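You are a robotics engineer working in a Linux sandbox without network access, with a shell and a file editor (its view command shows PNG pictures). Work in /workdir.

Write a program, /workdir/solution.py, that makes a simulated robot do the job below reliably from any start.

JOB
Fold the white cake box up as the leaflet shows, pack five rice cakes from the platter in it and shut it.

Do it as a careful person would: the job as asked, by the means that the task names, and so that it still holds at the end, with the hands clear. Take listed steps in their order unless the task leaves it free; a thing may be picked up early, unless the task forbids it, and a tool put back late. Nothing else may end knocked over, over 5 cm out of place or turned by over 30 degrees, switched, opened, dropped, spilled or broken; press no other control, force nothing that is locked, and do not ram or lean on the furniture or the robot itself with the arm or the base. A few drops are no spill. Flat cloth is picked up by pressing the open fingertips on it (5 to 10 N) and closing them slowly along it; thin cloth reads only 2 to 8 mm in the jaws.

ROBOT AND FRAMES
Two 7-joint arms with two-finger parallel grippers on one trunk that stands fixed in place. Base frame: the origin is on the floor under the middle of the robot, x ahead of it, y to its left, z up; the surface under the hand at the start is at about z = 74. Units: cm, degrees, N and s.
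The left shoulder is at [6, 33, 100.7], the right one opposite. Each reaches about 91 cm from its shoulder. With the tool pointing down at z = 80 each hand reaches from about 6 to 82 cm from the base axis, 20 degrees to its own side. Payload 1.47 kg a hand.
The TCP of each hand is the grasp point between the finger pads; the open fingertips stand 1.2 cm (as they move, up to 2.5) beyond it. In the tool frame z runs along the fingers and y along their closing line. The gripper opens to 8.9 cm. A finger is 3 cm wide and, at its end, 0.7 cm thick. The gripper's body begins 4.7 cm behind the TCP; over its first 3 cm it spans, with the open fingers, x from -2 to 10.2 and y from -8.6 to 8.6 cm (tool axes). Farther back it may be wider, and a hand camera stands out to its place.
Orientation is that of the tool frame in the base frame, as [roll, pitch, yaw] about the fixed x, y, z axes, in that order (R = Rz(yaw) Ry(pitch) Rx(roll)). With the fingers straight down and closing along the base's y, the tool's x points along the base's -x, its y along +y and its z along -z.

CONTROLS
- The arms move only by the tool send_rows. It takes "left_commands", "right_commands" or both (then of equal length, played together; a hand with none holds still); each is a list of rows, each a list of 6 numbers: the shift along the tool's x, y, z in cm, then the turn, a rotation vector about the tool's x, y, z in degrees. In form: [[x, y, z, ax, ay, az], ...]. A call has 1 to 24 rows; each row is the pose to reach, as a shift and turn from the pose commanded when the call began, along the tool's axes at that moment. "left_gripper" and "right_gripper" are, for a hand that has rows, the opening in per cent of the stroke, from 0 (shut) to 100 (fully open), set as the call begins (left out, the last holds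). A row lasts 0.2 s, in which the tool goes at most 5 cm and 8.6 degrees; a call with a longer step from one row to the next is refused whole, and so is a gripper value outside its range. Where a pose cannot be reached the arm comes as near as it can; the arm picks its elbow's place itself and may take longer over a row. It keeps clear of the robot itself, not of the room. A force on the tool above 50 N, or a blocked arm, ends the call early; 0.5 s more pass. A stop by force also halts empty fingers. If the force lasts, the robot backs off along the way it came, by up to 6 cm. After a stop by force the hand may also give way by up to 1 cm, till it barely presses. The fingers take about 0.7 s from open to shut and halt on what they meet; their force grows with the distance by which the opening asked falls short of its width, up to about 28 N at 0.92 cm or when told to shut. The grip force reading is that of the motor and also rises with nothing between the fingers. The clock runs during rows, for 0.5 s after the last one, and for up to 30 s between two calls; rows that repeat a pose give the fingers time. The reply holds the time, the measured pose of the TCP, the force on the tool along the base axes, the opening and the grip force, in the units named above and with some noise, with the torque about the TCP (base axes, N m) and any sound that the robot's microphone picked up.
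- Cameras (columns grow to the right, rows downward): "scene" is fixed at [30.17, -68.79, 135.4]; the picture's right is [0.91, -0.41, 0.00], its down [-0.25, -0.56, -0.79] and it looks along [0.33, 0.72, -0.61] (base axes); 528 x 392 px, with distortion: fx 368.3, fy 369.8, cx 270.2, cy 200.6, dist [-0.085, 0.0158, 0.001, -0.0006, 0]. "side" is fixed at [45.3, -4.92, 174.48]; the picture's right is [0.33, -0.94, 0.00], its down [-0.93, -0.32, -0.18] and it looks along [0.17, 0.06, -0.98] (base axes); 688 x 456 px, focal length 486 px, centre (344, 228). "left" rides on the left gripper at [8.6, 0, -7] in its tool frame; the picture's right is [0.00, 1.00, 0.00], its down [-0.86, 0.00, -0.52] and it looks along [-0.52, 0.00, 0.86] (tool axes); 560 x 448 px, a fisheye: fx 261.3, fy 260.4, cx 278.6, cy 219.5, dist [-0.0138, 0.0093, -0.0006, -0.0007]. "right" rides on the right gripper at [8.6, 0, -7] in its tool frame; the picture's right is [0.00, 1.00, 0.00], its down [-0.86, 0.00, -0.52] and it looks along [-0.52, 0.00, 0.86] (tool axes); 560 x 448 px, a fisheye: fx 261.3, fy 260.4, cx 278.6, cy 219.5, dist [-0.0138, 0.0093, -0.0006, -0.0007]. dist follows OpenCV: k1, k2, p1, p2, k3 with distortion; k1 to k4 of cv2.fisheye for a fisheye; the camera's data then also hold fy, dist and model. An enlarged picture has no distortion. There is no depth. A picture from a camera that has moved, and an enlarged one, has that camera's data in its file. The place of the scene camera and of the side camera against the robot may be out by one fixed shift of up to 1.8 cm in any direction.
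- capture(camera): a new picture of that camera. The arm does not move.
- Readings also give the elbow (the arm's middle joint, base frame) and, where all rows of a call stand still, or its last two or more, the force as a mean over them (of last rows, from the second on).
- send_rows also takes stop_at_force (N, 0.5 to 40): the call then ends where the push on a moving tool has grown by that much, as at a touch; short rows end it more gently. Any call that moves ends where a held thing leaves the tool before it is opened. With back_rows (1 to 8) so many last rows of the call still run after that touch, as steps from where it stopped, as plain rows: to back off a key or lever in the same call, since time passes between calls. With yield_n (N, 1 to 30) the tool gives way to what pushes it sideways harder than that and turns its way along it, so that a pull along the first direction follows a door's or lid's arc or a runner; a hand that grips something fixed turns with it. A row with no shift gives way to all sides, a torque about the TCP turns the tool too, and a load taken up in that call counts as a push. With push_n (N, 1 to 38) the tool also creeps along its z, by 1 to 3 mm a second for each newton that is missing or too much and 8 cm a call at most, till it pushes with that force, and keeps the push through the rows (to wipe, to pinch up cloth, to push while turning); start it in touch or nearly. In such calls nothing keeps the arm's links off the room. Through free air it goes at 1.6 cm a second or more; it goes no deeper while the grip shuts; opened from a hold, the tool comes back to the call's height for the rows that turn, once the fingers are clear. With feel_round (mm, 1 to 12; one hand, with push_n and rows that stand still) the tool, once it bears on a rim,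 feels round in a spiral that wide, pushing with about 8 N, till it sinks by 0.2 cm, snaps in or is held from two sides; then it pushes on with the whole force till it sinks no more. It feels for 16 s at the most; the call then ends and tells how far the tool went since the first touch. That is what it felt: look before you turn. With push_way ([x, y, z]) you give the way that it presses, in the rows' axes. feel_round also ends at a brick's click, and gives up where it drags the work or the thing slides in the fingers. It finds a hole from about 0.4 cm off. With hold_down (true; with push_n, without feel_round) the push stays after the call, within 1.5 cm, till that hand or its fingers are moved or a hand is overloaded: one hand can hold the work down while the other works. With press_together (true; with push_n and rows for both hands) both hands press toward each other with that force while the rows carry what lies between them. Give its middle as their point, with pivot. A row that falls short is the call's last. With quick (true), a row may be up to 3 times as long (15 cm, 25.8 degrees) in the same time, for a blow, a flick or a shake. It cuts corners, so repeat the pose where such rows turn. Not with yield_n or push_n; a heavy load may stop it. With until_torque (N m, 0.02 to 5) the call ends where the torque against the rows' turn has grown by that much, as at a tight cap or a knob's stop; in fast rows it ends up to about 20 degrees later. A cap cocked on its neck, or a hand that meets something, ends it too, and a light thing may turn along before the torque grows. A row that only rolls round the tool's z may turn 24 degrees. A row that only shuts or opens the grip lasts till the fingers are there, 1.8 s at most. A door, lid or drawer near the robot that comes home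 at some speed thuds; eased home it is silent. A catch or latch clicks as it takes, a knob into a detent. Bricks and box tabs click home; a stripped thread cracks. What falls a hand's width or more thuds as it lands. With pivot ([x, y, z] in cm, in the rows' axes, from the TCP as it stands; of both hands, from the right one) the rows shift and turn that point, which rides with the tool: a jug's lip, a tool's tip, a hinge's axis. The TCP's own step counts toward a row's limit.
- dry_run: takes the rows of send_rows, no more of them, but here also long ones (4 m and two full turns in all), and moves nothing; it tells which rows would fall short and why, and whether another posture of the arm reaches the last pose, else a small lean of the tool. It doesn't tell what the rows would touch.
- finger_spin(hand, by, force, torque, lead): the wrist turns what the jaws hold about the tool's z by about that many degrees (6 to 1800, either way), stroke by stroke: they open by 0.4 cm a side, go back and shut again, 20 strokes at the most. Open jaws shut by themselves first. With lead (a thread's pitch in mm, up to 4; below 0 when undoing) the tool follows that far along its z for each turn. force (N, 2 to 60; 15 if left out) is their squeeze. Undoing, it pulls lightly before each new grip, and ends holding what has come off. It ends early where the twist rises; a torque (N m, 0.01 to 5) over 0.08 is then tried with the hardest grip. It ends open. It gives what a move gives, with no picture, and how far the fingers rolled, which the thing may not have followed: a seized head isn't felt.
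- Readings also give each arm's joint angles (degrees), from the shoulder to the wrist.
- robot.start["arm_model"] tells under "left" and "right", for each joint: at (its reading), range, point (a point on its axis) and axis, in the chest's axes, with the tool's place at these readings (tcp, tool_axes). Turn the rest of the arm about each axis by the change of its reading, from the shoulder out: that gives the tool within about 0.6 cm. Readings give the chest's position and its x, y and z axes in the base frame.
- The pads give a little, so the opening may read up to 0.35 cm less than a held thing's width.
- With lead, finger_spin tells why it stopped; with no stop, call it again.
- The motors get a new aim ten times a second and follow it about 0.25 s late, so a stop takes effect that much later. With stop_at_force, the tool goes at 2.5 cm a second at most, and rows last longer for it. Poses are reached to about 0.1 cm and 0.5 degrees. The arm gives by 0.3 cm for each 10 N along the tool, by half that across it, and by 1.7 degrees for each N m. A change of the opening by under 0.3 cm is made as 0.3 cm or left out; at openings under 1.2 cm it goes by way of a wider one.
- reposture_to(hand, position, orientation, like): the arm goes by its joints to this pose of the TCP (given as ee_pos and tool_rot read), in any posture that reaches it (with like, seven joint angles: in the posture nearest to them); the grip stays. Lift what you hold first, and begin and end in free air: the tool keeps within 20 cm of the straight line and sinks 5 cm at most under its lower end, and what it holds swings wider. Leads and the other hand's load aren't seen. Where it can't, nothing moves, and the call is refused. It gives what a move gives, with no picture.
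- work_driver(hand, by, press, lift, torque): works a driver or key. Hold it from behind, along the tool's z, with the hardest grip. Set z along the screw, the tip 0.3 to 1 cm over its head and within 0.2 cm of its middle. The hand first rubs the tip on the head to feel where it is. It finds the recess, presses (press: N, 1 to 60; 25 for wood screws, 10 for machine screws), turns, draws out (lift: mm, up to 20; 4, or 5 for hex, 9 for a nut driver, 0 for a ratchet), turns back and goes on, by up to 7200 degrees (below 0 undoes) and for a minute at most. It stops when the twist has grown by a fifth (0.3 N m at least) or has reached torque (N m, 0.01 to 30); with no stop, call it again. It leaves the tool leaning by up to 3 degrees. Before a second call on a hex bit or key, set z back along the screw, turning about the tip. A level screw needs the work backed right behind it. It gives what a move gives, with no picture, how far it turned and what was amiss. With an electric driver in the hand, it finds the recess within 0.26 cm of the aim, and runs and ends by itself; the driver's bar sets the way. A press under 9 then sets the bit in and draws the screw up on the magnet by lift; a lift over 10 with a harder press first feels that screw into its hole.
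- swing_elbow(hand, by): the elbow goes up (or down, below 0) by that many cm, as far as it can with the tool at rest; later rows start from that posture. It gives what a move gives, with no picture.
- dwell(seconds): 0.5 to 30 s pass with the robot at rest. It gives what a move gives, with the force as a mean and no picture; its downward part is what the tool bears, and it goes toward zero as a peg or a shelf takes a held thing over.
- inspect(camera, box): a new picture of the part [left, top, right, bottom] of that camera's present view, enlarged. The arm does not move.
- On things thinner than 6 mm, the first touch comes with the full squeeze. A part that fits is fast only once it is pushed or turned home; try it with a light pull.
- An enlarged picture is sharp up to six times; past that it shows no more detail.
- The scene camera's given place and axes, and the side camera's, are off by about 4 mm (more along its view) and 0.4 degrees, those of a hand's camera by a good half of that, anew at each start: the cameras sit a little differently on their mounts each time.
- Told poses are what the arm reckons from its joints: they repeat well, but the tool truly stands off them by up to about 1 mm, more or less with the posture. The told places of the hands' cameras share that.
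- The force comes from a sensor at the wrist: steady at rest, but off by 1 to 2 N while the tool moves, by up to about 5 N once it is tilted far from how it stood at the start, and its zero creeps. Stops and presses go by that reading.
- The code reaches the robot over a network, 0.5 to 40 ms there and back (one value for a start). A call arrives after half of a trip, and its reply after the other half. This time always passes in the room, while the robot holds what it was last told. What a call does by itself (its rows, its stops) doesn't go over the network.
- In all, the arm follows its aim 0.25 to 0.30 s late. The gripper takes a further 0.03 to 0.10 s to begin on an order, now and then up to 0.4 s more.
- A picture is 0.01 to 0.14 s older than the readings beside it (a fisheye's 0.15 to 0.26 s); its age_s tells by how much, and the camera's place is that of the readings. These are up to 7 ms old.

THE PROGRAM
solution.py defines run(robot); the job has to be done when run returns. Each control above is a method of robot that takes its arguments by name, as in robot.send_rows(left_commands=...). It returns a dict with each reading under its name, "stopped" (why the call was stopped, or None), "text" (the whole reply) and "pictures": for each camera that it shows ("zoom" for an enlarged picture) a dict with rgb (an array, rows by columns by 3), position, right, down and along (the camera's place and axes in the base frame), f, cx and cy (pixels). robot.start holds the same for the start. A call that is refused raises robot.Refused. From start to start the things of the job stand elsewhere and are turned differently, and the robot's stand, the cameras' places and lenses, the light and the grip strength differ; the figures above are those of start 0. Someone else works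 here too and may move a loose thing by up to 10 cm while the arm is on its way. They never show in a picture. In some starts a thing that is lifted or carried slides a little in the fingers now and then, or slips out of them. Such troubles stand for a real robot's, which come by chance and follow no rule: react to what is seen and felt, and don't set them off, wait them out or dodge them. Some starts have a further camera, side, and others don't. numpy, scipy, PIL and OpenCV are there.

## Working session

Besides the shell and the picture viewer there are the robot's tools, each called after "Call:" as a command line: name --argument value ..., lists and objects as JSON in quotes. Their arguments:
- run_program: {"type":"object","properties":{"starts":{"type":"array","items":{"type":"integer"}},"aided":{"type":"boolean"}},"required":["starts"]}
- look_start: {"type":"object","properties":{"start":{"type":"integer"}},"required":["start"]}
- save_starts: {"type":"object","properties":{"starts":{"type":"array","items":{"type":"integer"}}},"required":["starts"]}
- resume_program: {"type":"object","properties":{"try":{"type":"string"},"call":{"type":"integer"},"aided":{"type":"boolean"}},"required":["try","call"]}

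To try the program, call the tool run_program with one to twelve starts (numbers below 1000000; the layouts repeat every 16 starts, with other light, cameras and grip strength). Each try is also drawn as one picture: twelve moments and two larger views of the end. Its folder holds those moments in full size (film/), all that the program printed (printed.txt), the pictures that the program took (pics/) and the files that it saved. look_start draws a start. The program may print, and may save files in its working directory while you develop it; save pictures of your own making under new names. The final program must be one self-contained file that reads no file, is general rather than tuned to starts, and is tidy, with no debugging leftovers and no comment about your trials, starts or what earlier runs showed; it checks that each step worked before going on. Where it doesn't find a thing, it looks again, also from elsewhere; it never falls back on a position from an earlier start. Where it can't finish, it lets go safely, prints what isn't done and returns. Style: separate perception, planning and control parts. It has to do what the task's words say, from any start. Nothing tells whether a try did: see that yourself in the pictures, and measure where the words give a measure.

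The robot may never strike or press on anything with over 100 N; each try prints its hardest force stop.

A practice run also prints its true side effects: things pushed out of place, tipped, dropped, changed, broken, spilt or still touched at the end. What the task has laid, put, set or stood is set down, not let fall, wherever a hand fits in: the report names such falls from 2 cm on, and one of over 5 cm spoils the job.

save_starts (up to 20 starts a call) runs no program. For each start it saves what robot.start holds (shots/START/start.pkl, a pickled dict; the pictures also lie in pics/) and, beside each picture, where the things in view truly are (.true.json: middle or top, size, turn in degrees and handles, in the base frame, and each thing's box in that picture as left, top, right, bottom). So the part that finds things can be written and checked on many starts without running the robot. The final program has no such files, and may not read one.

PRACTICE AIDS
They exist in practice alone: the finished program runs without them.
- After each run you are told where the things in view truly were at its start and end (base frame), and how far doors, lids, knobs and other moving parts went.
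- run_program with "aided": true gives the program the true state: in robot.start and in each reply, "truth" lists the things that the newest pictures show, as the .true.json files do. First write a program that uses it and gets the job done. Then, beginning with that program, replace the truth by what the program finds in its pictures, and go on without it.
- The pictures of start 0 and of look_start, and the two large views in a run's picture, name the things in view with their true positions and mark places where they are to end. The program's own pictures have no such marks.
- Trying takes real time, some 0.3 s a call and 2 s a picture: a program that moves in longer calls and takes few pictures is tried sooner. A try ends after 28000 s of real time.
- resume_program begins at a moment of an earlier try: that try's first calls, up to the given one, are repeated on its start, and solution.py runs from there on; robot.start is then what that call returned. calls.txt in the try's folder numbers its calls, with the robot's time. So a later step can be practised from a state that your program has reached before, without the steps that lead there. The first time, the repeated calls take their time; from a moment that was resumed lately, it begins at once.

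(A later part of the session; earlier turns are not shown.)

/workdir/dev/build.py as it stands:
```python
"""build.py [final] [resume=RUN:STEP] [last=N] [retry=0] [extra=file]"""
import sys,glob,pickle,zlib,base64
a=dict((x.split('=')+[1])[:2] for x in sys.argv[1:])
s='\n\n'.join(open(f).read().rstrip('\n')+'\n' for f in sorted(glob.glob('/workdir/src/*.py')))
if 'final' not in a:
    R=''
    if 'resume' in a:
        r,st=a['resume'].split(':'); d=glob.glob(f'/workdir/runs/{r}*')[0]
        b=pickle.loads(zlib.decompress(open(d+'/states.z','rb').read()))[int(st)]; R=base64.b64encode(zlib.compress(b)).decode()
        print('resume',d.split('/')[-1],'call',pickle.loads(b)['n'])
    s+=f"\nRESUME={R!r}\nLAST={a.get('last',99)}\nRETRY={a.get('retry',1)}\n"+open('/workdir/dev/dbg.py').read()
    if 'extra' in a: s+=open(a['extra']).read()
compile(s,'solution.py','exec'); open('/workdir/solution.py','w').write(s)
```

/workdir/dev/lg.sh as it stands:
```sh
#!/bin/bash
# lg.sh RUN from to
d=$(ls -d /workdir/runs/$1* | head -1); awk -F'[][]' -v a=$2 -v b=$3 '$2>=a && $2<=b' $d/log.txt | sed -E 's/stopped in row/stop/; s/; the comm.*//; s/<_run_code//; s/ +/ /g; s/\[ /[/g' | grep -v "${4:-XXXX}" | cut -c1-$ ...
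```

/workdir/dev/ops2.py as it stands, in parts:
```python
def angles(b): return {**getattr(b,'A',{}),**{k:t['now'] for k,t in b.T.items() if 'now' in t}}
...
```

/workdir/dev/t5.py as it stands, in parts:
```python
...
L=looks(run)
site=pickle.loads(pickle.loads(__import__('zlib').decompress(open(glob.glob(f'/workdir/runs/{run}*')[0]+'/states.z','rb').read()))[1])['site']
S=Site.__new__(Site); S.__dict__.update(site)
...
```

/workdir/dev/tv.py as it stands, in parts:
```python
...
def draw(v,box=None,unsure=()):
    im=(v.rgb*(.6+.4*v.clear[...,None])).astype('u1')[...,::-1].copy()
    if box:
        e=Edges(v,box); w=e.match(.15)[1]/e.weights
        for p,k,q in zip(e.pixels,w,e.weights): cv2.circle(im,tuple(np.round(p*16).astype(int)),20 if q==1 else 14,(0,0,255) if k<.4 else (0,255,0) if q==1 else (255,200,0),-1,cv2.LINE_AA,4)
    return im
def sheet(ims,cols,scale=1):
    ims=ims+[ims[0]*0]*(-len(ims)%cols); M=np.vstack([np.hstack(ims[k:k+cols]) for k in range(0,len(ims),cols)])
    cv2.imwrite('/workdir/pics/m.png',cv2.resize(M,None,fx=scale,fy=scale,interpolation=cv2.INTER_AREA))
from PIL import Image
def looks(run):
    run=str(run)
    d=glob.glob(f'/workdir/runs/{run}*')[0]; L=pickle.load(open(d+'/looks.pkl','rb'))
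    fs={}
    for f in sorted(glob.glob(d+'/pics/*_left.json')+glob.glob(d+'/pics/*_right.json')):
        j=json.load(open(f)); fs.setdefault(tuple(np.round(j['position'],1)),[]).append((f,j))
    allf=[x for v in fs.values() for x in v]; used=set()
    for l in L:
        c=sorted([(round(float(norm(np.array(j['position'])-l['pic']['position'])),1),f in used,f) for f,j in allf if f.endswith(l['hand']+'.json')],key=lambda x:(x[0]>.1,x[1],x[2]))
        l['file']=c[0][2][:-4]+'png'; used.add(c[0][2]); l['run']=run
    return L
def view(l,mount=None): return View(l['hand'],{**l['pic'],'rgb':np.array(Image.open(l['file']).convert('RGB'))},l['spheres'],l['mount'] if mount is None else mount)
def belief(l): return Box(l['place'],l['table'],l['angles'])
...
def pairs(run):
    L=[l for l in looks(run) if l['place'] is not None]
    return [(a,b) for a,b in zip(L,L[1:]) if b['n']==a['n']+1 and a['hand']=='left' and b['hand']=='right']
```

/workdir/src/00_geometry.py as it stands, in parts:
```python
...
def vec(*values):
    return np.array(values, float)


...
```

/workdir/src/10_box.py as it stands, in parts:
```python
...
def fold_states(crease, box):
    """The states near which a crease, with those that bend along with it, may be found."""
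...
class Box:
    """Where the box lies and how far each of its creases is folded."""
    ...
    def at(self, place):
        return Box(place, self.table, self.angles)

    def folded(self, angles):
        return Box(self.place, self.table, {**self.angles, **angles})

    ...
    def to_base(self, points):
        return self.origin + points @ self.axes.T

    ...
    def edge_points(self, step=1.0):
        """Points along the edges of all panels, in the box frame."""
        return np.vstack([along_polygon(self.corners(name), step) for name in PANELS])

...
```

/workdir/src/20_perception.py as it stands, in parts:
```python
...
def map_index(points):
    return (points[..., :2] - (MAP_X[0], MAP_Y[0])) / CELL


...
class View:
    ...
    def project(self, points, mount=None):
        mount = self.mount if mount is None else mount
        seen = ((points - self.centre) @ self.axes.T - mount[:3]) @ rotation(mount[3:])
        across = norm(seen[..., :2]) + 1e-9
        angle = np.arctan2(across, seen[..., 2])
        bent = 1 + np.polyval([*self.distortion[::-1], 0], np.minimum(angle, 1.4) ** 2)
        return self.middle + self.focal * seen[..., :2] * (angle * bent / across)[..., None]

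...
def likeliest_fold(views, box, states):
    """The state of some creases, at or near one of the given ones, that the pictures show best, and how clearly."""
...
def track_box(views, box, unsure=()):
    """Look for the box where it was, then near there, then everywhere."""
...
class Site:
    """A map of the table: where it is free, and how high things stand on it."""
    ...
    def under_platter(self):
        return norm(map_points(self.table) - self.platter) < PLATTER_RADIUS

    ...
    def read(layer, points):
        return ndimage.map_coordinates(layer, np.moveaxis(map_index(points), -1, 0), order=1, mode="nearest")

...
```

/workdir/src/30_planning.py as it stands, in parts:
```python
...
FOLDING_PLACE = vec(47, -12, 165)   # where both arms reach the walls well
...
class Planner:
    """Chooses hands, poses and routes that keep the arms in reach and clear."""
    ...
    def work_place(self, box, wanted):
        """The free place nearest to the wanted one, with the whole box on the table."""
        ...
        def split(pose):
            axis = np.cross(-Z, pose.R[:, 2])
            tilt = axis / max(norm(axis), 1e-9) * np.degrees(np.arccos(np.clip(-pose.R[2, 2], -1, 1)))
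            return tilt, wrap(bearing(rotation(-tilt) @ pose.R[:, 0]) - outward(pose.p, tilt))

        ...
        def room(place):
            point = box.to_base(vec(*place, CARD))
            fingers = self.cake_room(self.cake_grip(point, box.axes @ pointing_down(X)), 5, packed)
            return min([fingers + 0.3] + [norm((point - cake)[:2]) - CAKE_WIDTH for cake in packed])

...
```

```bash
cd /workdir; ls runs | tail -5; dev/lg.sh 058_start0 136 160 "travel\|route"; echo; dev/lg.sh 058_start1 100 110 "travel\|route"; echo; dev/lg.sh 058_start6 16 26 "travel\|route"
```

```text
057_start7
058_start0
058_start1
058_start10
058_start6
[136] look moved 0.04 0.71/71 [49.86 -12.37 166.18] err [-0.1 -0.1 0.2] true [50.0, -12.3, 74.1] 166.0 tilt 0
[137] descend<engage l p[0.01 -9.22 9.37] F[-0. -2. -0.4] w0.0/23.1 
[138] feel<descend l p[-0.02 -6.02 3.07] F[-0.4 -1.7 -0.3] w0.0/22.2 
[139] press<engage l p[-0.21 -5.98 2.48] F[6. -4.9 19.6] w0.0/22.7 
[141] look moved 0.17 0.62/37 [49.94 -12.49 166.05] err [-0.2 -0.1 0.1] true [50.1, -12.4, 74.1] 166.0 tilt 0
[142] descend<engage r p[-14.97 12.29 11.39] F[-0. 0.1 0.2] w4.16/0.1 
[143] feel<descend r p[-14.97 12.29 4.41] F[0.1 0.4 0.2] w4.16/0.1 
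[144] fold_ear r p[-6.73 4. 4.36] F[-3. 3.2 -0.5] w4.24/2.5 s-=92 e-+=134 
[145] fold_ear r p[-6.81 3.8 4.45] F[-0.2 -0.8 0.7] w3.29/0.7 e-+=147 !! stop 2 (left hand): the force on the tool passed its limit at 50 N (the readings are from after t
[145] SETBACK stop 2 (left hand): the force on the tool passed its limit at 50 N (the readings are from after the stop)
[146] withdraw<release r p[-6.85 3.98 12.43] F[-0.1 0.3 0.4] w3.25/0.0 s-=83 e-+=75 
[147] withdraw<release l p[-0.06 -9.28 9.73] F[-0.1 -1.8 -0.3] w0.0/0.2 
[148] withdraw<release l p[0.01 -12.41 16.99] F[-0.4 -1.8 -0.4] w0.0/0.1 
[152] look moved 0.54 0.79/187 [49.61 -12.44 164.89] err [0. -0. -0.1] true [49.6, -12.4, 74.1] 165.0 tilt 0
[152] fold e-+=76 clear 4 true e-+=75
[154] look moved 0.02 0.80/188 [49.63 -12.44 164.92] err [0. -0. -0.1] true [49.6, -12.4, 74.1] 165.0 tilt 0
[154] fold e-+=76 clear 5 true e-+=75
[158] look moved 0.05 0.77/130 [49.67 -12.47 164.92] err [0.1 -0.1 -0.1] true [49.6, -12.4, 74.1] 165.0 tilt 0
[158] fold e-+=78 clear 4 true e-+=75
[158] SETBACK the state of the box isn't seen 

[100] look moved 0.22 0.57/32 0.58/32 0.58/32 [53.26 -12.04 165.17] err [-0.1 -0.2 -0.8] true [53.4, -11.8, 74.1] 166.0 tilt 0
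[101] descend<engage l p[3.55 5.31 9.14] F[-0.3 -0.7 -0.1] w0.0/23.0 !! left hand out of reach, approached as far as the arm can: row 1 (row 1: the arm would meet the oth
[102] feel<descend l p[0.59 5.5 3.2 ] F[-0.2 -0.8 0. ] w0.0/23.2 
[103] press<engage l p[0.39 5.63 2.41] F[5.8 -5. 18.4] w0.0/23.0 
[105] look moved 0.37 0.61/28 [53.41 -12.35 165.06] err [-0.1 -0.4 0.1] true [53.5, -12.0, 74.1] 165.0 tilt 0
[106] descend<engage r p[-15.04 -12.31 11.45] F[0.1 -0.2 0.2] w4.2/0.1 
[107] feel<descend r p[-15.12 -12.29 4.44] F[-0.1 -0.3 0.2] w4.2/0.0 
[108] fold_ear r p[-6.45 -6.54 4.62] F[-0.9 -0.9 0.7] w4.32/0.0 s+=70 s-=128 e--=1 !! stop 19 (left hand): the force on the tool passed its limit at 50 N (the readings ar
[108] SETBACK stop 19 (left hand): the force on the tool passed its limit at 50 N (the readings are from after the stop)
[109] withdraw<release r p[-6.49 -6.42 12.48] F[0.1 -0.3 0.1] w4.2/0.0 s-=85 e--=8 
[110] withdraw<release l p[4.05 6.42 9.75] F[-0.3 -0.9 0.1] w0.0/0.0 

[16] press<engage r p[-4.81 -0.16 3.04] F[2.8 10.7 31. ] w0.0/22.2 
[18] look moved 0.16 0.76/9 [53.42 -12.88 116.15] err [-0.3 -0.2 0.2] true [53.7, -12.7, 74.1] 116.0 tilt 0
[19] descend<engage l p[12.02 -0.03 10.19] F[-0.2 0.1 0.1] w6.01/0.0 
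[20] feel<descend l p[11.49 0.09 3.21] F[-0.1 -0. 0.3] w6.01/0.0 
[21] lift_edge<fold_by_edge l p[11.41 0.05 2.32] F[-0.4 0.1 1. ] w6.01/0.0 
[22] lift_edge<fold_by_edge l p[11.39 0.05 2.31] F[0.4 0.7 1.9] w6.01/0.2 
[23] lift_edge<fold_by_edge l p[11.37 0.04 2.3 ] F[1.1 1.1 3.7] w6.05/1.3 
[24] lift_edge<fold_by_edge l p[10.23 -0.05 2.22] F[0.9 0.7 1.7] w6.05/0.8 !! stop 5 (right hand): the force on the tool passed its limit at 50 N (the readings are from a
[24] SETBACK stop 5 (right hand): the force on the tool passed its limit at 50 N (the readings are from after the stop)
[25] withdraw<release l p[10.71 -0.13 10.11] F[-0.4 0.2 0.4] w6.01/0.0 
[26] withdraw<release r p[-8.06 -0.13 10.25] F[-0. -1. 0.3] w0.0/21.6 
```

```bash
cd /workdir; dev/lg.sh 058_start1 372 404 "travel\|route"; echo;  dev/lg.sh 058_start6 428 436 "travel\|route"; echo; dev/lg.sh 058_start10 308 316 "travel\|route"
```

```text
[373] cakes left [48.1 26.4] [40.9 30.4] [46.6 18.5] [38.6 17.4] [35. 24.7] err 0.1 0.1 0.1 0.1 0.2
[375] cakes left [38.5 17.4] [40.9 30.4] [35. 24.8] [47.9 26.6] [45.8 18.6] err 0.1 0.1 0.2 0.3 0.9
[376] take_cake<pack_cake l p[19.4 -23.21 11.07] F[0.2 -0.7 -0.6] w6.53/0.0 
[377] take_cake<pack_cake l p[19.34 -23.23 4.06] F[-0.1 -0.5 -0.4] w6.53/0.0 
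[378] grip_softly<take_cake l p[19.35 -23.23 4.06] F[-0. -0.7 -0.4] w4.61/0.0 
[379] grip_softly<take_cake l p[19.35 -23.23 4.06] F[0.1 -0.5 -0.2] w4.32/0.1 
[380] grip_softly<take_cake l p[19.34 -23.23 4.09] F[0.4 -0.7 0.4] w4.08/0.8 
[381] pack_cake l p[19.33 -23.17 7.45] F[0.1 -0.7 -0.7] w4.03/0.0 !! stop 5 (left hand): the held thing left the tool
[382] pack_cake l p[19.34 -23.18 7.43] F[0.2 -0.6 -0.7] w4.03/0.0 
[383] in hand False
[383] SETBACK the cake isn't between the fingers 
[384] withdraw<release l p[19.42 -23.2 15.43] F[0.2 -0.5 -0.7] w4.03/0.0 
[388] look moved 0.27 0.71/56 [47.93 -2.75 165.08] err [0. 0. 0.1] true [47.9, -2.8, 74.1] 165.0 tilt 0
[388] fold back=31 clear 16 true back=32
[392] look moved 0.08 0.68/83 [47.9 -2.72 165.24] err [0. 0.1 0.2] true [47.9, -2.8, 74.1] 165.0 tilt 0
[392] cakes left [46.7 18.3] [48.1 25.9] [41.9 29.6] err 0.2 0.6 1.2
[394] cakes left [38.5 17.4] [46.6 18.5] [48.1 26.5] [40.9 30.4] [34.8 24.8] err 0.1 0.1 0.1 0.1 0.1
[396] cakes left [38.5 17.4] [40.9 30.4] [34.7 24.7] [47.7 26.6] [45.7 18.6] err 0.2 0.1 0.2 0.5 1.0
[397] take_cake<pack_cake l p[19.72 -23.26 11.13] F[0.2 -0.6 -0.6] w6.53/0.0 
[398] take_cake<pack_cake l p[19.7 -23.19 4.09] F[0.1 -0.4 -0.3] w6.53/0.0 
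[399] grip_softly<take_cake l p[19.69 -23.19 4.09] F[0.2 -0.6 -0.3] w4.63/0.0 
[400] grip_softly<take_cake l p[19.69 -23.19 4.09] F[0.2 -0.5 -0.4] w4.32/0.1 
[401] grip_softly<take_cake l p[19.7 -23.19 4.13] F[0.2 -0.4 -0.5] w4.13/1.2 !! stop 1 (left hand): the held thing left the tool
[402] grip_softly<take_cake l p[19.69 -23.23 4.16] F[0.1 -0.5 0.2] w3.89/2.4 
[403] pack_cake l p[19.76 -23.22 7.38] F[0.1 -0.6 -0.9] w3.89/1.2 
[404] in hand True

[431] cakes left [75. 19.] [67.1 17.1] [62.9 24.2] [75.8 27.1] [68.3 30.3] err 0.2 0.3 0.2 0.1 0.2
[433] cakes left [67. 17.1] [62.9 24.2] [75.8 27.1] [68.2 30.4] [74.2 19.1] err 0.3 0.3 0.1 0.2 1.0
[434] take_cake<pack_cake l p[-7.01 -29.25 11.02] F[0.4 0.1 0.4] w6.52/0.2 
[435] take_cake<pack_cake l p[-7.01 -29.11 4.89] F[0. 0. 0.5] w6.52/0.2 !! stop 15 (left hand): the force on the tool changed by as much as was asked
[435] SETBACK a finger met something beside the cake 
[436] withdraw<release l p[-6.95 -29.18 12.9 ] F[0.1 -0.3 0.2] w6.52/0.0 

[308] look moved 0.21 0.58/45 0.58/46 0.58/46 [48.33 -2.93 164.31] err [0.2 0.2 0.3] true [48.1, -3.1, 74.1] 164.0 tilt 0
[308] fold back=18 clear 72 true 
[308] === done 11 err [0.2 0.2 0.3] true [48.1, -3.1, 74.1] 164.0 tilt 0 belief front=91 top=76 inner=102 back=18 flap=63 s+=90 w+=91 e++=88 e+-=85 s-=90 w-=96 e-+=88 e--
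[308] === step 12 raise the lid
[312] look moved 0.19 0.62/37 [48.27 -2.77 164.26] err [0.2 0.3 0.3] true [48.1, -3.1, 74.1] 164.0 tilt 0
[313] descend<engage l p[0.08 -15.25 11.43] F[-0.7 1.3 -0.5] w0.0/16.0 
[314] feel<descend l p[0.05 -9.45 7.42] F[-0.8 1.3 -0.8] w0.0/16.7 
[315] press<engage l p[0.05 -9.45 5.03] F[-0.4 1.5 -1.1] w0.0/16.4 lid=2 
[315] SETBACK the holding finger finds nothing to press on 
[316] grip<release r p[-0.12 39.6 9.06] F[0.4 -0.1 0.1] w3.0/0.0 
```

```bash
cd /workdir; for r in 058_start0 058_start1 058_start6 058_start10; do echo $r; grep -E "press<|wait<" runs/$r/log.txt | python3 -c "
import sys,re
for l in sys.stdin:
    n=l.split(']')[0][1:]; k='P' if 'press<' in l else 'W'
    m=re.findall(r' ([lr]) p\[([^]]*)\] F\[([^]]*)\]',l); m=max(m,key=lambda x:float(x[2].split()[2]))
    print(('\n' if k=='P' else ' -> ')+n,m[0],' '.join(m[1].split()),'F',' '.join(m[2].split()),end='')
print()"; done; cat runs/058_start0/calls.txt | sed -n 137,147p
```

```text
058_start0

17 l 4.24 0.07 2.98 F 8.2 2. 25.1 -> 29 l 4.47 0.47 2.97 F 9. 1.9 28.3
53 r -4.81 -0.11 3.03 F 9.5 7.9 31.9 -> 67 r -4.92 -0.25 3.04 F -1.3 3. 28.1
79 r 0.68 6.48 2.6 F 6.1 2.9 19.5 -> 86 r 0.37 6.49 2.58 F 3.8 1.9 18.5
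101 l 0.31 5.67 2.47 F 5.3 -5.4 19.1 -> 108 l 0.43 5.69 2.47 F 3. -2.3 18.8
120 l -0.17 -6.02 2.47 F 6.7 -6.1 20.7 -> 127 l -0.13 -6. 2.49 F 4.4 -4.7 19.2
139 l -0.21 -5.98 2.48 F 6. -4.9 19.6
058_start1

17 r 4.71 0.09 2.97 F 5.5 -9.8 30.8 -> 29 r 4.64 0.33 2.99 F 4.6 -6.2 28.6
54 r -4.89 -0.11 2.99 F 10.8 7.5 31.9 -> 68 r -5.06 -0.16 2.98 F -0.3 2.1 28.7
81 r 0.66 6.53 2.53 F 6.8 4.6 20.9 -> 88 r 0.24 6.48 2.54 F 2.9 1.7 18.4
103 l 0.39 5.63 2.41 F 5.8 -5. 18.4
139 l 0.33 5.61 2.41 F 5.7 -5.2 18. -> 146 l 0.45 5.56 2.4 F 3.5 -3.7 19.5
163 l -0.23 -5.94 2.41 F 5.6 -2.9 18.6 -> 171 l -0.13 -6.07 2.41 F 4.4 -2.4 19.7
183 l -0.27 -6.01 2.41 F 5.1 -3.3 18.4 -> 190 l -0.11 -6.1 2.4 F 3.8 -2.5 19.5
202 r -0.07 6.04 2.39 F 9.7 6.4 30.8 -> 217 r -0.3 6.05 2.38 F 4.2 4. 28.7
260 r -4.3 22.05 2.97 F 9.5 6.7 30.2 -> 273 r -4.6 22.02 2.96 F -0.2 2.6 30.5
286 l 4.02 22.33 2.99 F 7.2 -9.8 28.3 -> 299 l 4.08 22.16 2.99 F 6.5 -8.3 28.6
313 l -0.31 16.97 2.99 F 9.7 -7.4 28.7 -> 326 l -0.11 16.93 2.98 F 7.7 -6.9 29.
338 l -0.06 -9.41 6.69 F 4. -1.5 15.3 -> 345 l -0.25 -9.35 6.69 F 1.7 -1.7 14.7
358 l -0.05 -9.39 6.64 F 4.7 -1.9 15.3 -> 365 l -0.13 -9.47 6.65 F 1.6 -1.5 14.5
551 l -0.04 -9.36 6.67 F 5.3 -1.9 15.4 -> 569 r 0.12 4.49 6.05 F 0.9 1.3 2.5
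058_start6

16 r -4.81 -0.16 3.04 F 2.8 10.7 31.
38 r -4.73 -0.29 3.05 F 2.8 10.5 31.3 -> 50 r -4.79 -0.35 3.05 F -0.9 3. 28.4
75 l 4.72 0.06 2.98 F 10.1 -8.1 31.4
99 l 4.65 0.09 3. F 10.5 -7.3 31.7 -> 106 l 4.68 0.2 3. F 7.6 -5.3 29.5
119 r 0.64 6.54 2.59 F 5.3 4.1 20.7 -> 126 r 0.01 6.69 2.59 F -2.1 4. 19.1
155 r 0.67 6.54 2.6 F 4.9 3.8 20.1 -> 162 r 0.52 6.53 2.6 F 2.5 1.3 20.3
175 l 0.36 5.68 2.4 F 5.9 -3.8 19.4 -> 182 l 0.48 5.71 2.4 F 3.9 -2.2 19.3
198 l -0.16 -5.99 2.44 F 7.6 -2.3 19.5 -> 205 l -0.18 -5.95 2.43 F 5.5 -1.5 20.
217 l -0.16 -5.99 2.43 F 5.8 -1.8 18.2 -> 224 l 0.04 -5.87 2.42 F 4.9 -1.2 19.2
236 r -0.08 5.99 2.44 F 9.4 6.6 30.6 -> 251 r -0.28 5.95 2.44 F 5. 3.8 28.4
293 r -4.28 21.99 3. F 8.1 4.3 31.6 -> 311 r -4.58 21.91 3.03 F -3. 1.5 28.7
325 l 4.04 22.21 2.99 F 7.6 -10.3 29.9
350 l 4.15 22.25 2.99 F 7.3 -8.7 28.7 -> 357 l 4.28 22.1 2.99 F 6.3 -8.5 29.5
371 l -0.23 16.95 2.96 F 10.2 -6.9 29.6 -> 383 l -0.11 16.85 2.94 F 8. -6.8 28.3
395 l -0.04 -9.38 6.66 F 5.3 -1.8 14.7 -> 402 l -0.16 -9.46 6.65 F 1.4 -1.3 15.
415 l -0.06 -9.38 6.65 F 3.9 -1.1 14.8 -> 422 l -0.09 -9.48 6.66 F 1.7 -0.8 14.2
561 l -0.04 -9.46 6.63 F 6.1 -1.8 14.6 -> 579 r 0.1 4.56 5.92 F -0.2 0.7 1.8
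058_start10

17 l 4.74 -0.07 3.07 F 8.7 7.9 31.8 -> 30 l 4.75 -0.13 3.07 F 6.3 4.5 28.4
58 r -4.89 -0.04 3.08 F 10.9 8.1 32.5 -> 71 r -5.11 -0.13 3.07 F 0.1 2.4 29.3
83 r 0.7 6.47 2.63 F 7.3 3.5 20.2 -> 90 r 0.69 6.45 2.65 F 4.4 1.3 18.3
103 l 0.44 5.7 2.51 F 6. -5.8 20.2 -> 110 l 0.45 5.69 2.48 F 3.5 -3.3 19.7
122 l -0.11 -5.93 2.5 F 6.3 -3.8 19. -> 129 l -0.1 -5.99 2.48 F 3.9 -1.9 19.2
141 l -0.15 -6.01 2.52 F 7.1 -3.2 20. -> 148 l -0.08 -6.02 2.51 F 4.4 -1.5 18.7
159 r 0.08 6.04 2.46 F 10.5 5.3 31.2 -> 174 r -0.2 5.82 2.49 F 5.5 3.3 28.4
219 r -4.29 21.92 3.08 F 9.8 5.4 31.4 -> 232 r -4.54 21.82 3.06 F 1. 2.3 29.3
245 l 4.08 22.25 3.06 F 6.4 -9.5 29.2 -> 257 l 3.98 22.14 3.08 F 5.4 -8.2 29.6
271 l -0.28 16.91 3.07 F 9.6 -5.6 29.1 -> 283 l -0.25 16.52 3.08 F 6.6 -7. 29.5
295 l -0.06 -9.43 6.74 F 5.4 -0.8 15.6 -> 302 l -0.14 -9.62 6.72 F 1.5 -0.3 14.3
315 l 0.05 -9.45 5.03 F -0.4 1.5 -1.1
330 l -0.12 -9.45 6.73 F 3.4 -0.1 15.2 -> 337 r 0. 10.66 16.65 F 0.9 3.3 1.8
350 l -0.1 -9.42 6.72 F 4.5 -0.3 16.1 -> 357 l -0.02 -9.54 4.52 F -0.9 1.3 -0.1
492 l 0.03 -9.4 6.78 F 3.1 -0.1 13.4 -> 510 r 0.06 4.55 5.99 F 0.4 0.8 1.5
137 284.2 s send_rows
138 287.8 s send_rows
139 289.3 s send_rows
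140 289.3 s capture
141 289.3 s capture
142 290.4 s send_rows
143 293.9 s send_rows
144 298.3 s send_rows
145 299.1 s send_rows
146 300.6 s send_rows
147 302.1 s send_rows
```

```bash
cd /workdir; for r in 058_start0 058_start1 058_start6 058_start10; do echo $r $(grep -E "  team " runs/$r/log.txt | sed -E "s/ +team//; s/[(),']//g; s/left/L/; s/right/R/" | tr '\n' ';'); done; grep -c "out of reach" runs/058*/log.txt; grep -h "out of reach" runs/058*/log.txt | sed -E 's/p\[[^]]*\] F\[[^]]*\]//; s/ +/ /g; s/out of reach, approached as far as the arm can//' | cut -c1-200 | head -20; ls runs/058_start0/film
```

```text
058_start0 [10] L side 1 1.2;[10] R side -1 1.7;[46] L side 1 2.9;[72] L 3.2;[94] R 1.4;[112] R 3.2;[131] R 3.2;
058_start1 [10] R side 1 2.8;[10] L side -1 2.8;[47] L side 1 2.1;[73] L 3.2;[96] R -1.4;[129] R -0.2;[156] R 3.2;[175] R 3.2;[194] L front 3.1;[252] L wing 1 2.6;[278] R wing -1 2.6;[304] R flap 1.7;
058_start6 [9] L side 1 2.8;[9] R side -1 2.7;[31] L side 1 2.8;[31] R side -1 2.7;[67] R side -1 2.8;[91] R side -1 2.8;[111] L 3.2;[147] L 3.2;[166] R -0.3;[191] R 3.2;[209] R 3.2;[228] L front 3.1;[285] L wing 1 2.7;[316] R wing -1 2.6;[342] R wing -1 2.6;[362] R flap 1.7;
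058_start10 [9] L side 1 2.8;[9] R side -1 2.8;[49] L side 1 2.9;[76] L 3.1;[94] R 1.8;[114] R 3.2;[133] R 3.2;[152] L front 3.1;[211] L wing 1 2.6;[237] R wing -1 2.6;[262] R flap 1.7;
runs/058_start0/log.txt:0
runs/058_start1/log.txt:1
runs/058_start10/log.txt:0
runs/058_start6/log.txt:0
[101] descend<engage l w0.0/23.0 !! left hand : row 1 (row 1: the arm would meet the other arm; short by 0.4 cm and 1.0 degrees)
00_0s.png
01_17s.png
02_43s.png
03_63s.png
04_86s.png
05_111s.png
06_138s.png
07_178s.png
08_213s.png
09_250s.png
10_317s.png
11_371s.png
```

```bash
cd /workdir; dev/lg.sh 058_start1 36 100 | grep -E "look|bring_to l|bring_to r|===|SETB|fold_ear" | cut -c1-150; dev/lg.sh 058_start6 436 452 | grep -E "cakes"; dev/lg.sh 058_start6 140 192 | grep -E "look|===" | cut -c1-120
```

```text
[38] look moved 0.22 0.77/35 [42.5 -11.77 258.95] err [0.2 -0.1 -0. ] true [42.3, -11.7, 74.1] -101.0 tilt 0
[39] descend<bring_to r p[-8.99 0.01 11.36] F[0. -0.2 -0.1] w4.01/0.0 
[44] grip<bring_to r p[-8.62 -0.08 4.36] F[0.2 -0.1 -0.1] w4.01/0.1 s-=85 
[47] look moved 0.12 0.66/59 [52.6 -12. 165.09] err [0.1 -0.2 0.1] true [52.5, -11.8, 74.2] 165.0 tilt 0
[51] look moved 0.11 0.68/16 [52.54 -11.93 165. ] err [0. -0.1 0. ] true [52.5, -11.8, 74.2] 165.0 tilt 0
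[56] look moved 0.20 0.72/8 [52.7 -11.83 164.95] err [0. -0.1 -0.1] true [52.7, -11.7, 74.1] 165.0 tilt 0
[73] look moved 0.35 0.66/18 [53.23 -12.03 165.63] err [0. -0.2 -0.4] true [53.2, -11.8, 74.1] 166.0 tilt 0
[73] === done 2 err [0. -0.2 -0.4] true [53.2, -11.8, 74.1] 166.0 tilt 0 belief s+=82 s-=82 true s+=83 s-=85 e-+=-7 e--=-7 clicks 0
[73] === step 3 fold in the right front ear
[78] look moved 0.30 0.55/63 0.55/61 0.55/61 [53.35 -12.1 166.45] err [0.2 -0.3 0.4] true [53.2, -11.8, 74.1] 166.0 tilt 0
[83] look moved 0.29 0.57/32 0.58/33 0.58/32 0.58/33 0.58/32 [53.24 -12. 165.75] err [-0.1 -0.2 -0.3] true [53.3, -11.8, 74.1] 166.0 tilt 0
[86] fold_ear l p[6.81 -3.55 4.35] F[0.5 -1.1 -0.2] w4.2/0.1 s+=87 e+-=140 
[87] fold_ear l p[7.12 -3.57 4.43] F[-0.2 1. -0.1] w3.65/1.1 e+-=148 
[88] wait<fold_ear l p[7.09 -3.59 4.43] F[-0.5 -0. 0. ] w3.6/0.2 r p[0.24 6.48 2.54] F[2.9 1.7 18.4] w0.0/22.6 
[92] SETBACK the box isn't seen ['0.51/32', '0.51/32', '0.51/32']
[96] look moved 0.18 0.75/106 [53.38 -11.96 165.56] err [-0. -0.2 -0.4] true [53.4, -11.8, 74.1] 166.0 tilt 0
[96] === done 3 err [-0. -0.2 -0.4] true [53.4, -11.8, 74.1] 166.0 tilt 0 belief s+=85 e+-=88 s-=85 true s+=83 e+-=88 s-=85 e-+=-7 e--=-7 clicks 0
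[96] === step 4 fold in the left front ear
[100] look moved 0.22 0.57/32 0.58/32 0.58/32 [53.26 -12.04 165.17] err [-0.1 -0.2 -0.8] true [53.4, -11.8, 74.1] 166.0 tilt 0
[444] cakes left [64.5 21.5] [68.3 30.1] [75.5 26.7] [67.2 17.3] [74.8 18.7] err 0.0 0.3 0.6 0.1 0.6
[446] cakes left [75.1 19. ] [64.4 21.4] [67. 17.4] [68.3 30.5] [75.8 27.2] err 0.1 0.1 0.3 0.2 0.1
[448] cakes left [74.9 19. ] [68.2 30.3] [75.7 27.2] [64.2 21.5] [67. 17.2] err 0.3 0.3 0.3 0.3 0.3
[147] look moved 0.21 0.75/71 [51.18 -8.5 164.84] err [0.1 0. -0.2] true [51.1, -8.5, 74.2] 165.0 tilt 0
[152] look moved 0.31 0.75/81 [51.1 -8.78 164.95] err [0. -0.3 -0. ] true [51.1, -8.5, 74.2] 165.0 tilt 0
[157] look moved 0.13 0.72/29 [51.15 -8.71 164.73] err [-0. -0.2 -0.3] true [51.2, -8.5, 74.1] 165.0 tilt 0
[166] look moved 0.19 0.71/39 [51.3 -8.61 164.77] err [-0.1 -0.1 -0.2] true [51.4, -8.5, 74.1] 165.0 tilt 0
[166] === done 3 err [-0.1 -0.1 -0.2] true [51.4, -8.5, 74.1] 165.0 tilt 0 belief s+=84 e+-=88 s-=71 true s+=85 e++=-6 e
[166] === step 4 fold in the left front ear
[172] look moved 0.26 0.64/79 [51.22 -8.43 164.45] err [-0.2 0.1 -0.6] true [51.4, -8.5, 74.1] 165.0 tilt 0
[177] look moved 0.25 0.82/68 [51.4 -8.6 164.45] err [-0.1 -0. -0.6] true [51.5, -8.6, 74.1] 165.0 tilt 0
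[186] look moved 0.15 0.66/53 [51.26 -8.63 164.51] err [-0.1 -0. -0.5] true [51.4, -8.6, 74.2] 165.0 tilt 0
[191] look moved 0.13 0.82/147 [51.3 -8.61 164.92] err [-0.1 -0. -0.1] true [51.4, -8.6, 74.2] 165.0 tilt 0
[191] === done 4 err [-0.1 -0. -0.1] true [51.4, -8.6, 74.2] 165.0 tilt 0 belief s+=86 e+-=88 s-=84 e--=90 true s+=84 e+
[191] === step 5 fold in the right back ear
```

```bash
cd /workdir; cat > dev/t6.py <<'E'
import pickle,json,sys,time,glob,zlib
for f in sorted(glob.glob('/workdir/src/[0123]*.py')): exec(open(f).read())
ims=[]
for run in sys.argv[1:]:
    st=pickle.loads(pickle.loads(zlib.decompress(open(glob.glob(f'/workdir/runs/{run}')[0]+'/states.z','rb').read()))[1])
    S=Site.__new__(Site); S.__dict__.update(st['site']); B=Box(*st['box']); P=Planner(S)
    im=np.zeros(S.room.shape+(3,),'u1'); im[S.support>0]=(80,140,190); im[S.blocked]=(0,0,160); im[S.under_platter()]=(0,160,0)
    im=cv2.resize(im,None,fx=2,fy=2,interpolation=0)
    B2=B.folded({('side',1):84,('side',-1):84})
    for b,c in ((B,(255,255,255)),(B2.at(P.work_place(B2,FOLDING_PLACE)),(255,0,0))):
        for p in map_index(b.to_base(b.edge_points(.5)))*2: im[int(p[0]),int(p[1])]=c
    print(run,P.work_place(B2,FOLDING_PLACE))
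    ims.append(im[::-1,::-1][40:])
cv2.imwrite('/workdir/pics/m.png',np.vstack([np.hstack(ims[:2]),np.hstack(ims[2:4])]))
E
python3 dev/t6.py 058_start0 058_start1 058_start6 058_start10
```

```text
058_start0 [ 49. -12. 165.]
058_start1 [ 52.5 -12.  165. ]
058_start6 [ 51.   -8.5 165. ]
058_start10 [ 47. -12. 165.]
```

View /workdir/pics/m.png

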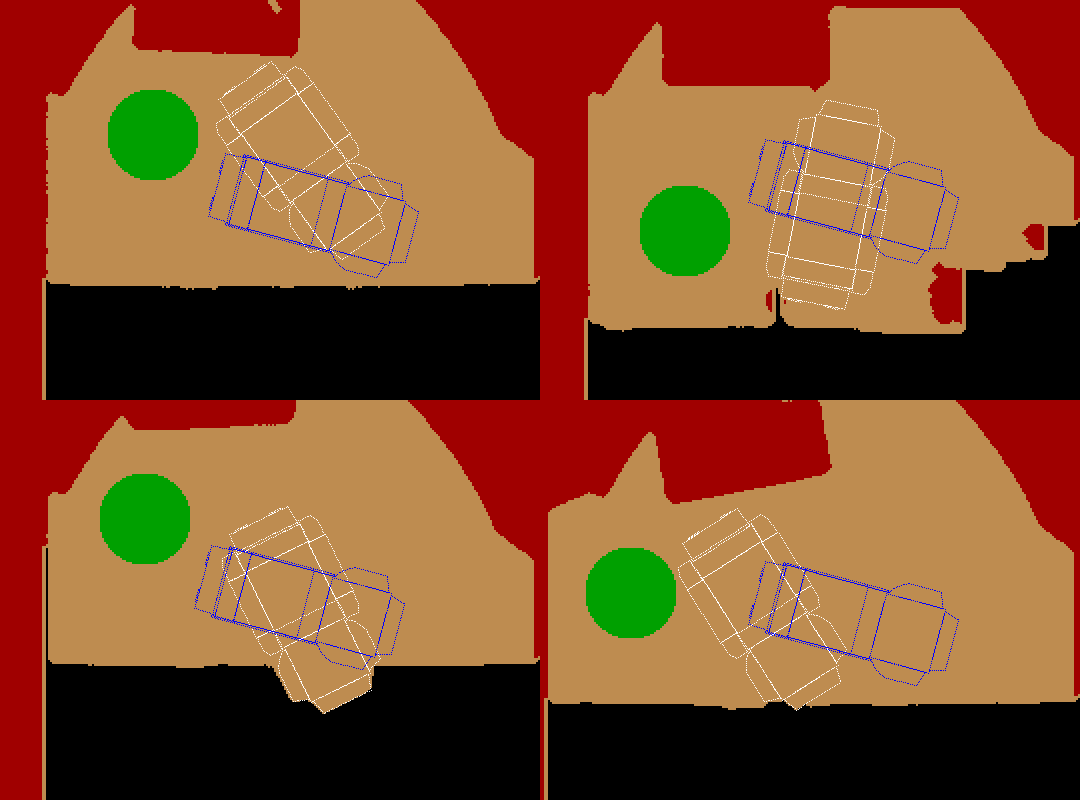

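```bash
cd /workdir; cat > /tmp/t.py <<'E'
exec(open('/workdir/dev/tv.py').read())
L=looks('058_start1/')[:4] if 0 else None
import glob as G
_g=G.glob
L=looks('058_start1')[:4] if False else None
E
sed -i "s|d=glob.glob(f'/workdir/runs/{run}\*')\[0\]; L=|d=sorted(glob.glob(f'/workdir/runs/{run}*'))[0]; L=|" dev/tv.py; sed -i "s|d=glob.glob(f'/workdir/runs/{r}\*')\[0\]|d=sorted(glob.glob(f'/workdir/runs/{r}*'))[0]|" dev/build.py; cat > /tmp/t.py <<'E'
exec(open('/workdir/dev/tv.py').read())
V=[view(l) for l in looks('058_start1')[:4]]
sheet([draw(v) for v in V],2,.8)
E
python3 /tmp/t.py
```

```text
(no output)
```

View /workdir/pics/m.png

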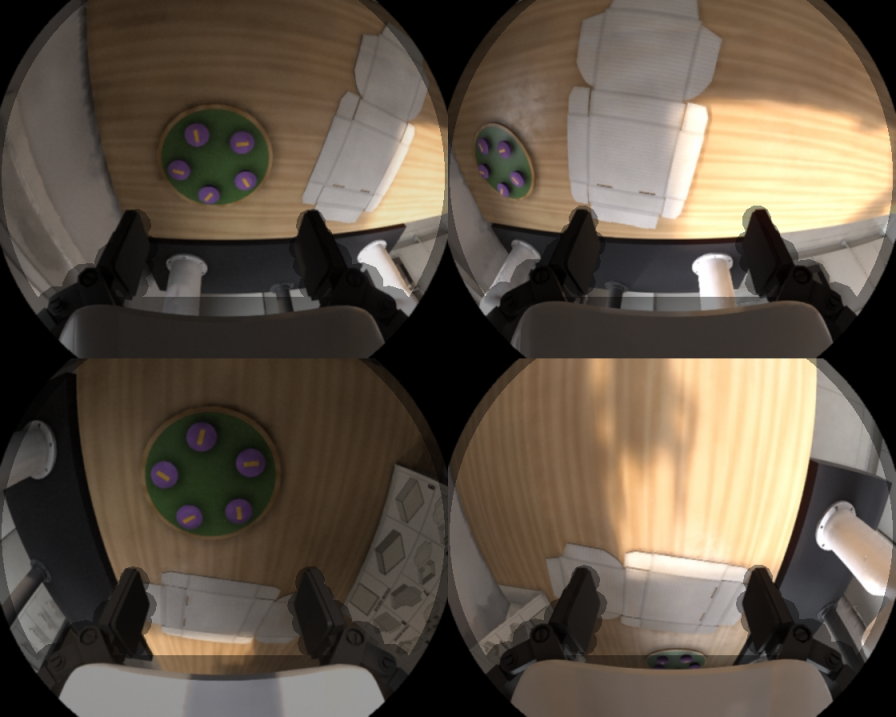

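```bash
cd /workdir; cat > /tmp/t.py <<'E'
exec(open('/workdir/dev/tv.py').read())
V=[view(l) for l in looks('058_start1')[:4]]
for v in V[1::2]:
    for p in ((25,-38),(22,-50),(30,-60),(40,-45),(25,4),(35,-25),(42,-12),(60,-30)):
        px=v.project(vec(*p,74)[None]); c,r=np.round(px[0]).astype(int)
        if 0<=r<448 and 0<=c<560: print(p,v.rgb[r,c].round(),'%.2f'%v.tint[r,c],v.clear[r,c],end=' | ')
    print()
E
python3 /tmp/t.py
cat > /tmp/t.py <<'E'
exec(open('/workdir/dev/tv.py').read())
for run in ('058_start0','058_start1','058_start6','055_start7'):
  for a,b in pairs(run):
    for c in a['unsure']:
        if c[0]!='ear': continue
        vs=[view(a),view(b)]; f=track_box(vs,belief(a),a['unsure'])
        rs=[likeliest_fold(vs,f.box,[s]) for s in fold_states(c,f.box)]
        best=max(rs,key=lambda r:r[1]); far=max(r[1] for r in rs if abs(r[0].angles[c]-best[0].angles[c])>15)
        print(run[-2:],a['n'],round(best[0].angles[c]),a['tang'].get(c),'%.0f/%.0f'%(best[1],far),end=' | ')
E
python3 /tmp/t.py
```

```text
(25, -38) [254. 248. 191.] 0.10 1.0 | (22, -50) [255. 253. 199.] 0.08 1.0 | (30, -60) [255. 255. 207.] 0.06 1.0 | (40, -45) [255. 247. 192.] 0.10 1.0 | (25, 4) [22. 17. 14.] 0.12 0.0 | (35, -25) [244. 188. 130.] 0.25 1.0 | (42, -12) [170. 163. 160.] -0.01 1.0 | (60, -30) [119.  90.  65.] 0.24 1.0 | 
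(25, -38) [255. 241. 187.] 0.10 1.0 | (22, -50) [254. 232. 176.] 0.13 1.0 | (30, -60) [255. 233. 183.] 0.11 1.0 | (40, -45) [255. 225. 173.] 0.14 1.0 | (25, 4) [192. 168. 148.] 0.08 1.0 | (35, -25) [255. 232. 200.] 0.07 1.0 | (42, -12) [166. 158. 153.] -0.01 1.0 | (60, -30) [117.  90.  67.] 0.21 1.0 | 
t0 89 86 87.7 8/-5 | t0 93 88 87.7 11/-9 | t0 111 87 87.1 9/-3 | t0 130 90 89.1 17/-8 | t0 151 76 75.2 4/-1 | t0 153 76 75.2 5/-1 | t0 157 78 75.2 4/-7 | t0 161 76 75.2 6/-0 | t0 163 76 75.2 5/-1 | t0 167 78 75.2 3/-7 | t0 171 76 75.2 3/-1 | t0 173 76 75.2 5/-1 | t0 177 78 75.2 4/-7 | t0 181 76 75.2 6/-1 | t0 183 76 75.2 5/-1 | t0 187 78 75.2 4/-6 | t0 191 76 75.2 5/-1 | t0 193 76 75.2 5/-2 | t0 197 78 75.2 3/-7 | t1 91 86 87.9 6/-7 | t1 95 88 87.9 20/-10 | t1 116 8 7.5 13/-10 | t1 149 84 86.7 6/0 | t1 155 88 86.7 23/2 | t1 174 88 88.6 24/-6 | t1 193 87 87.3 14/-5 | t6 129 9 9.1 7/-2 | t6 134 9 9.1 12/-8 | t6 165 88 87.6 19/0 | t6 185 86 88.0 7/-2 | t6 190 90 88.0 9/2 | t6 208 88 88.7 17/-1 | t6 227 89 86.9 11/-7 | t7 114 6 5.4 -3/-12 | t7 118 6 5.4 12/-13 | t7 136 86 86.8 11/-7 | t7 156 88 86.9 8/-5 | t7 161 87 86.9 19/-2 | t7 179 90 88.3 11/-4 | t7 197 89 87.5 12/-3 | 
```

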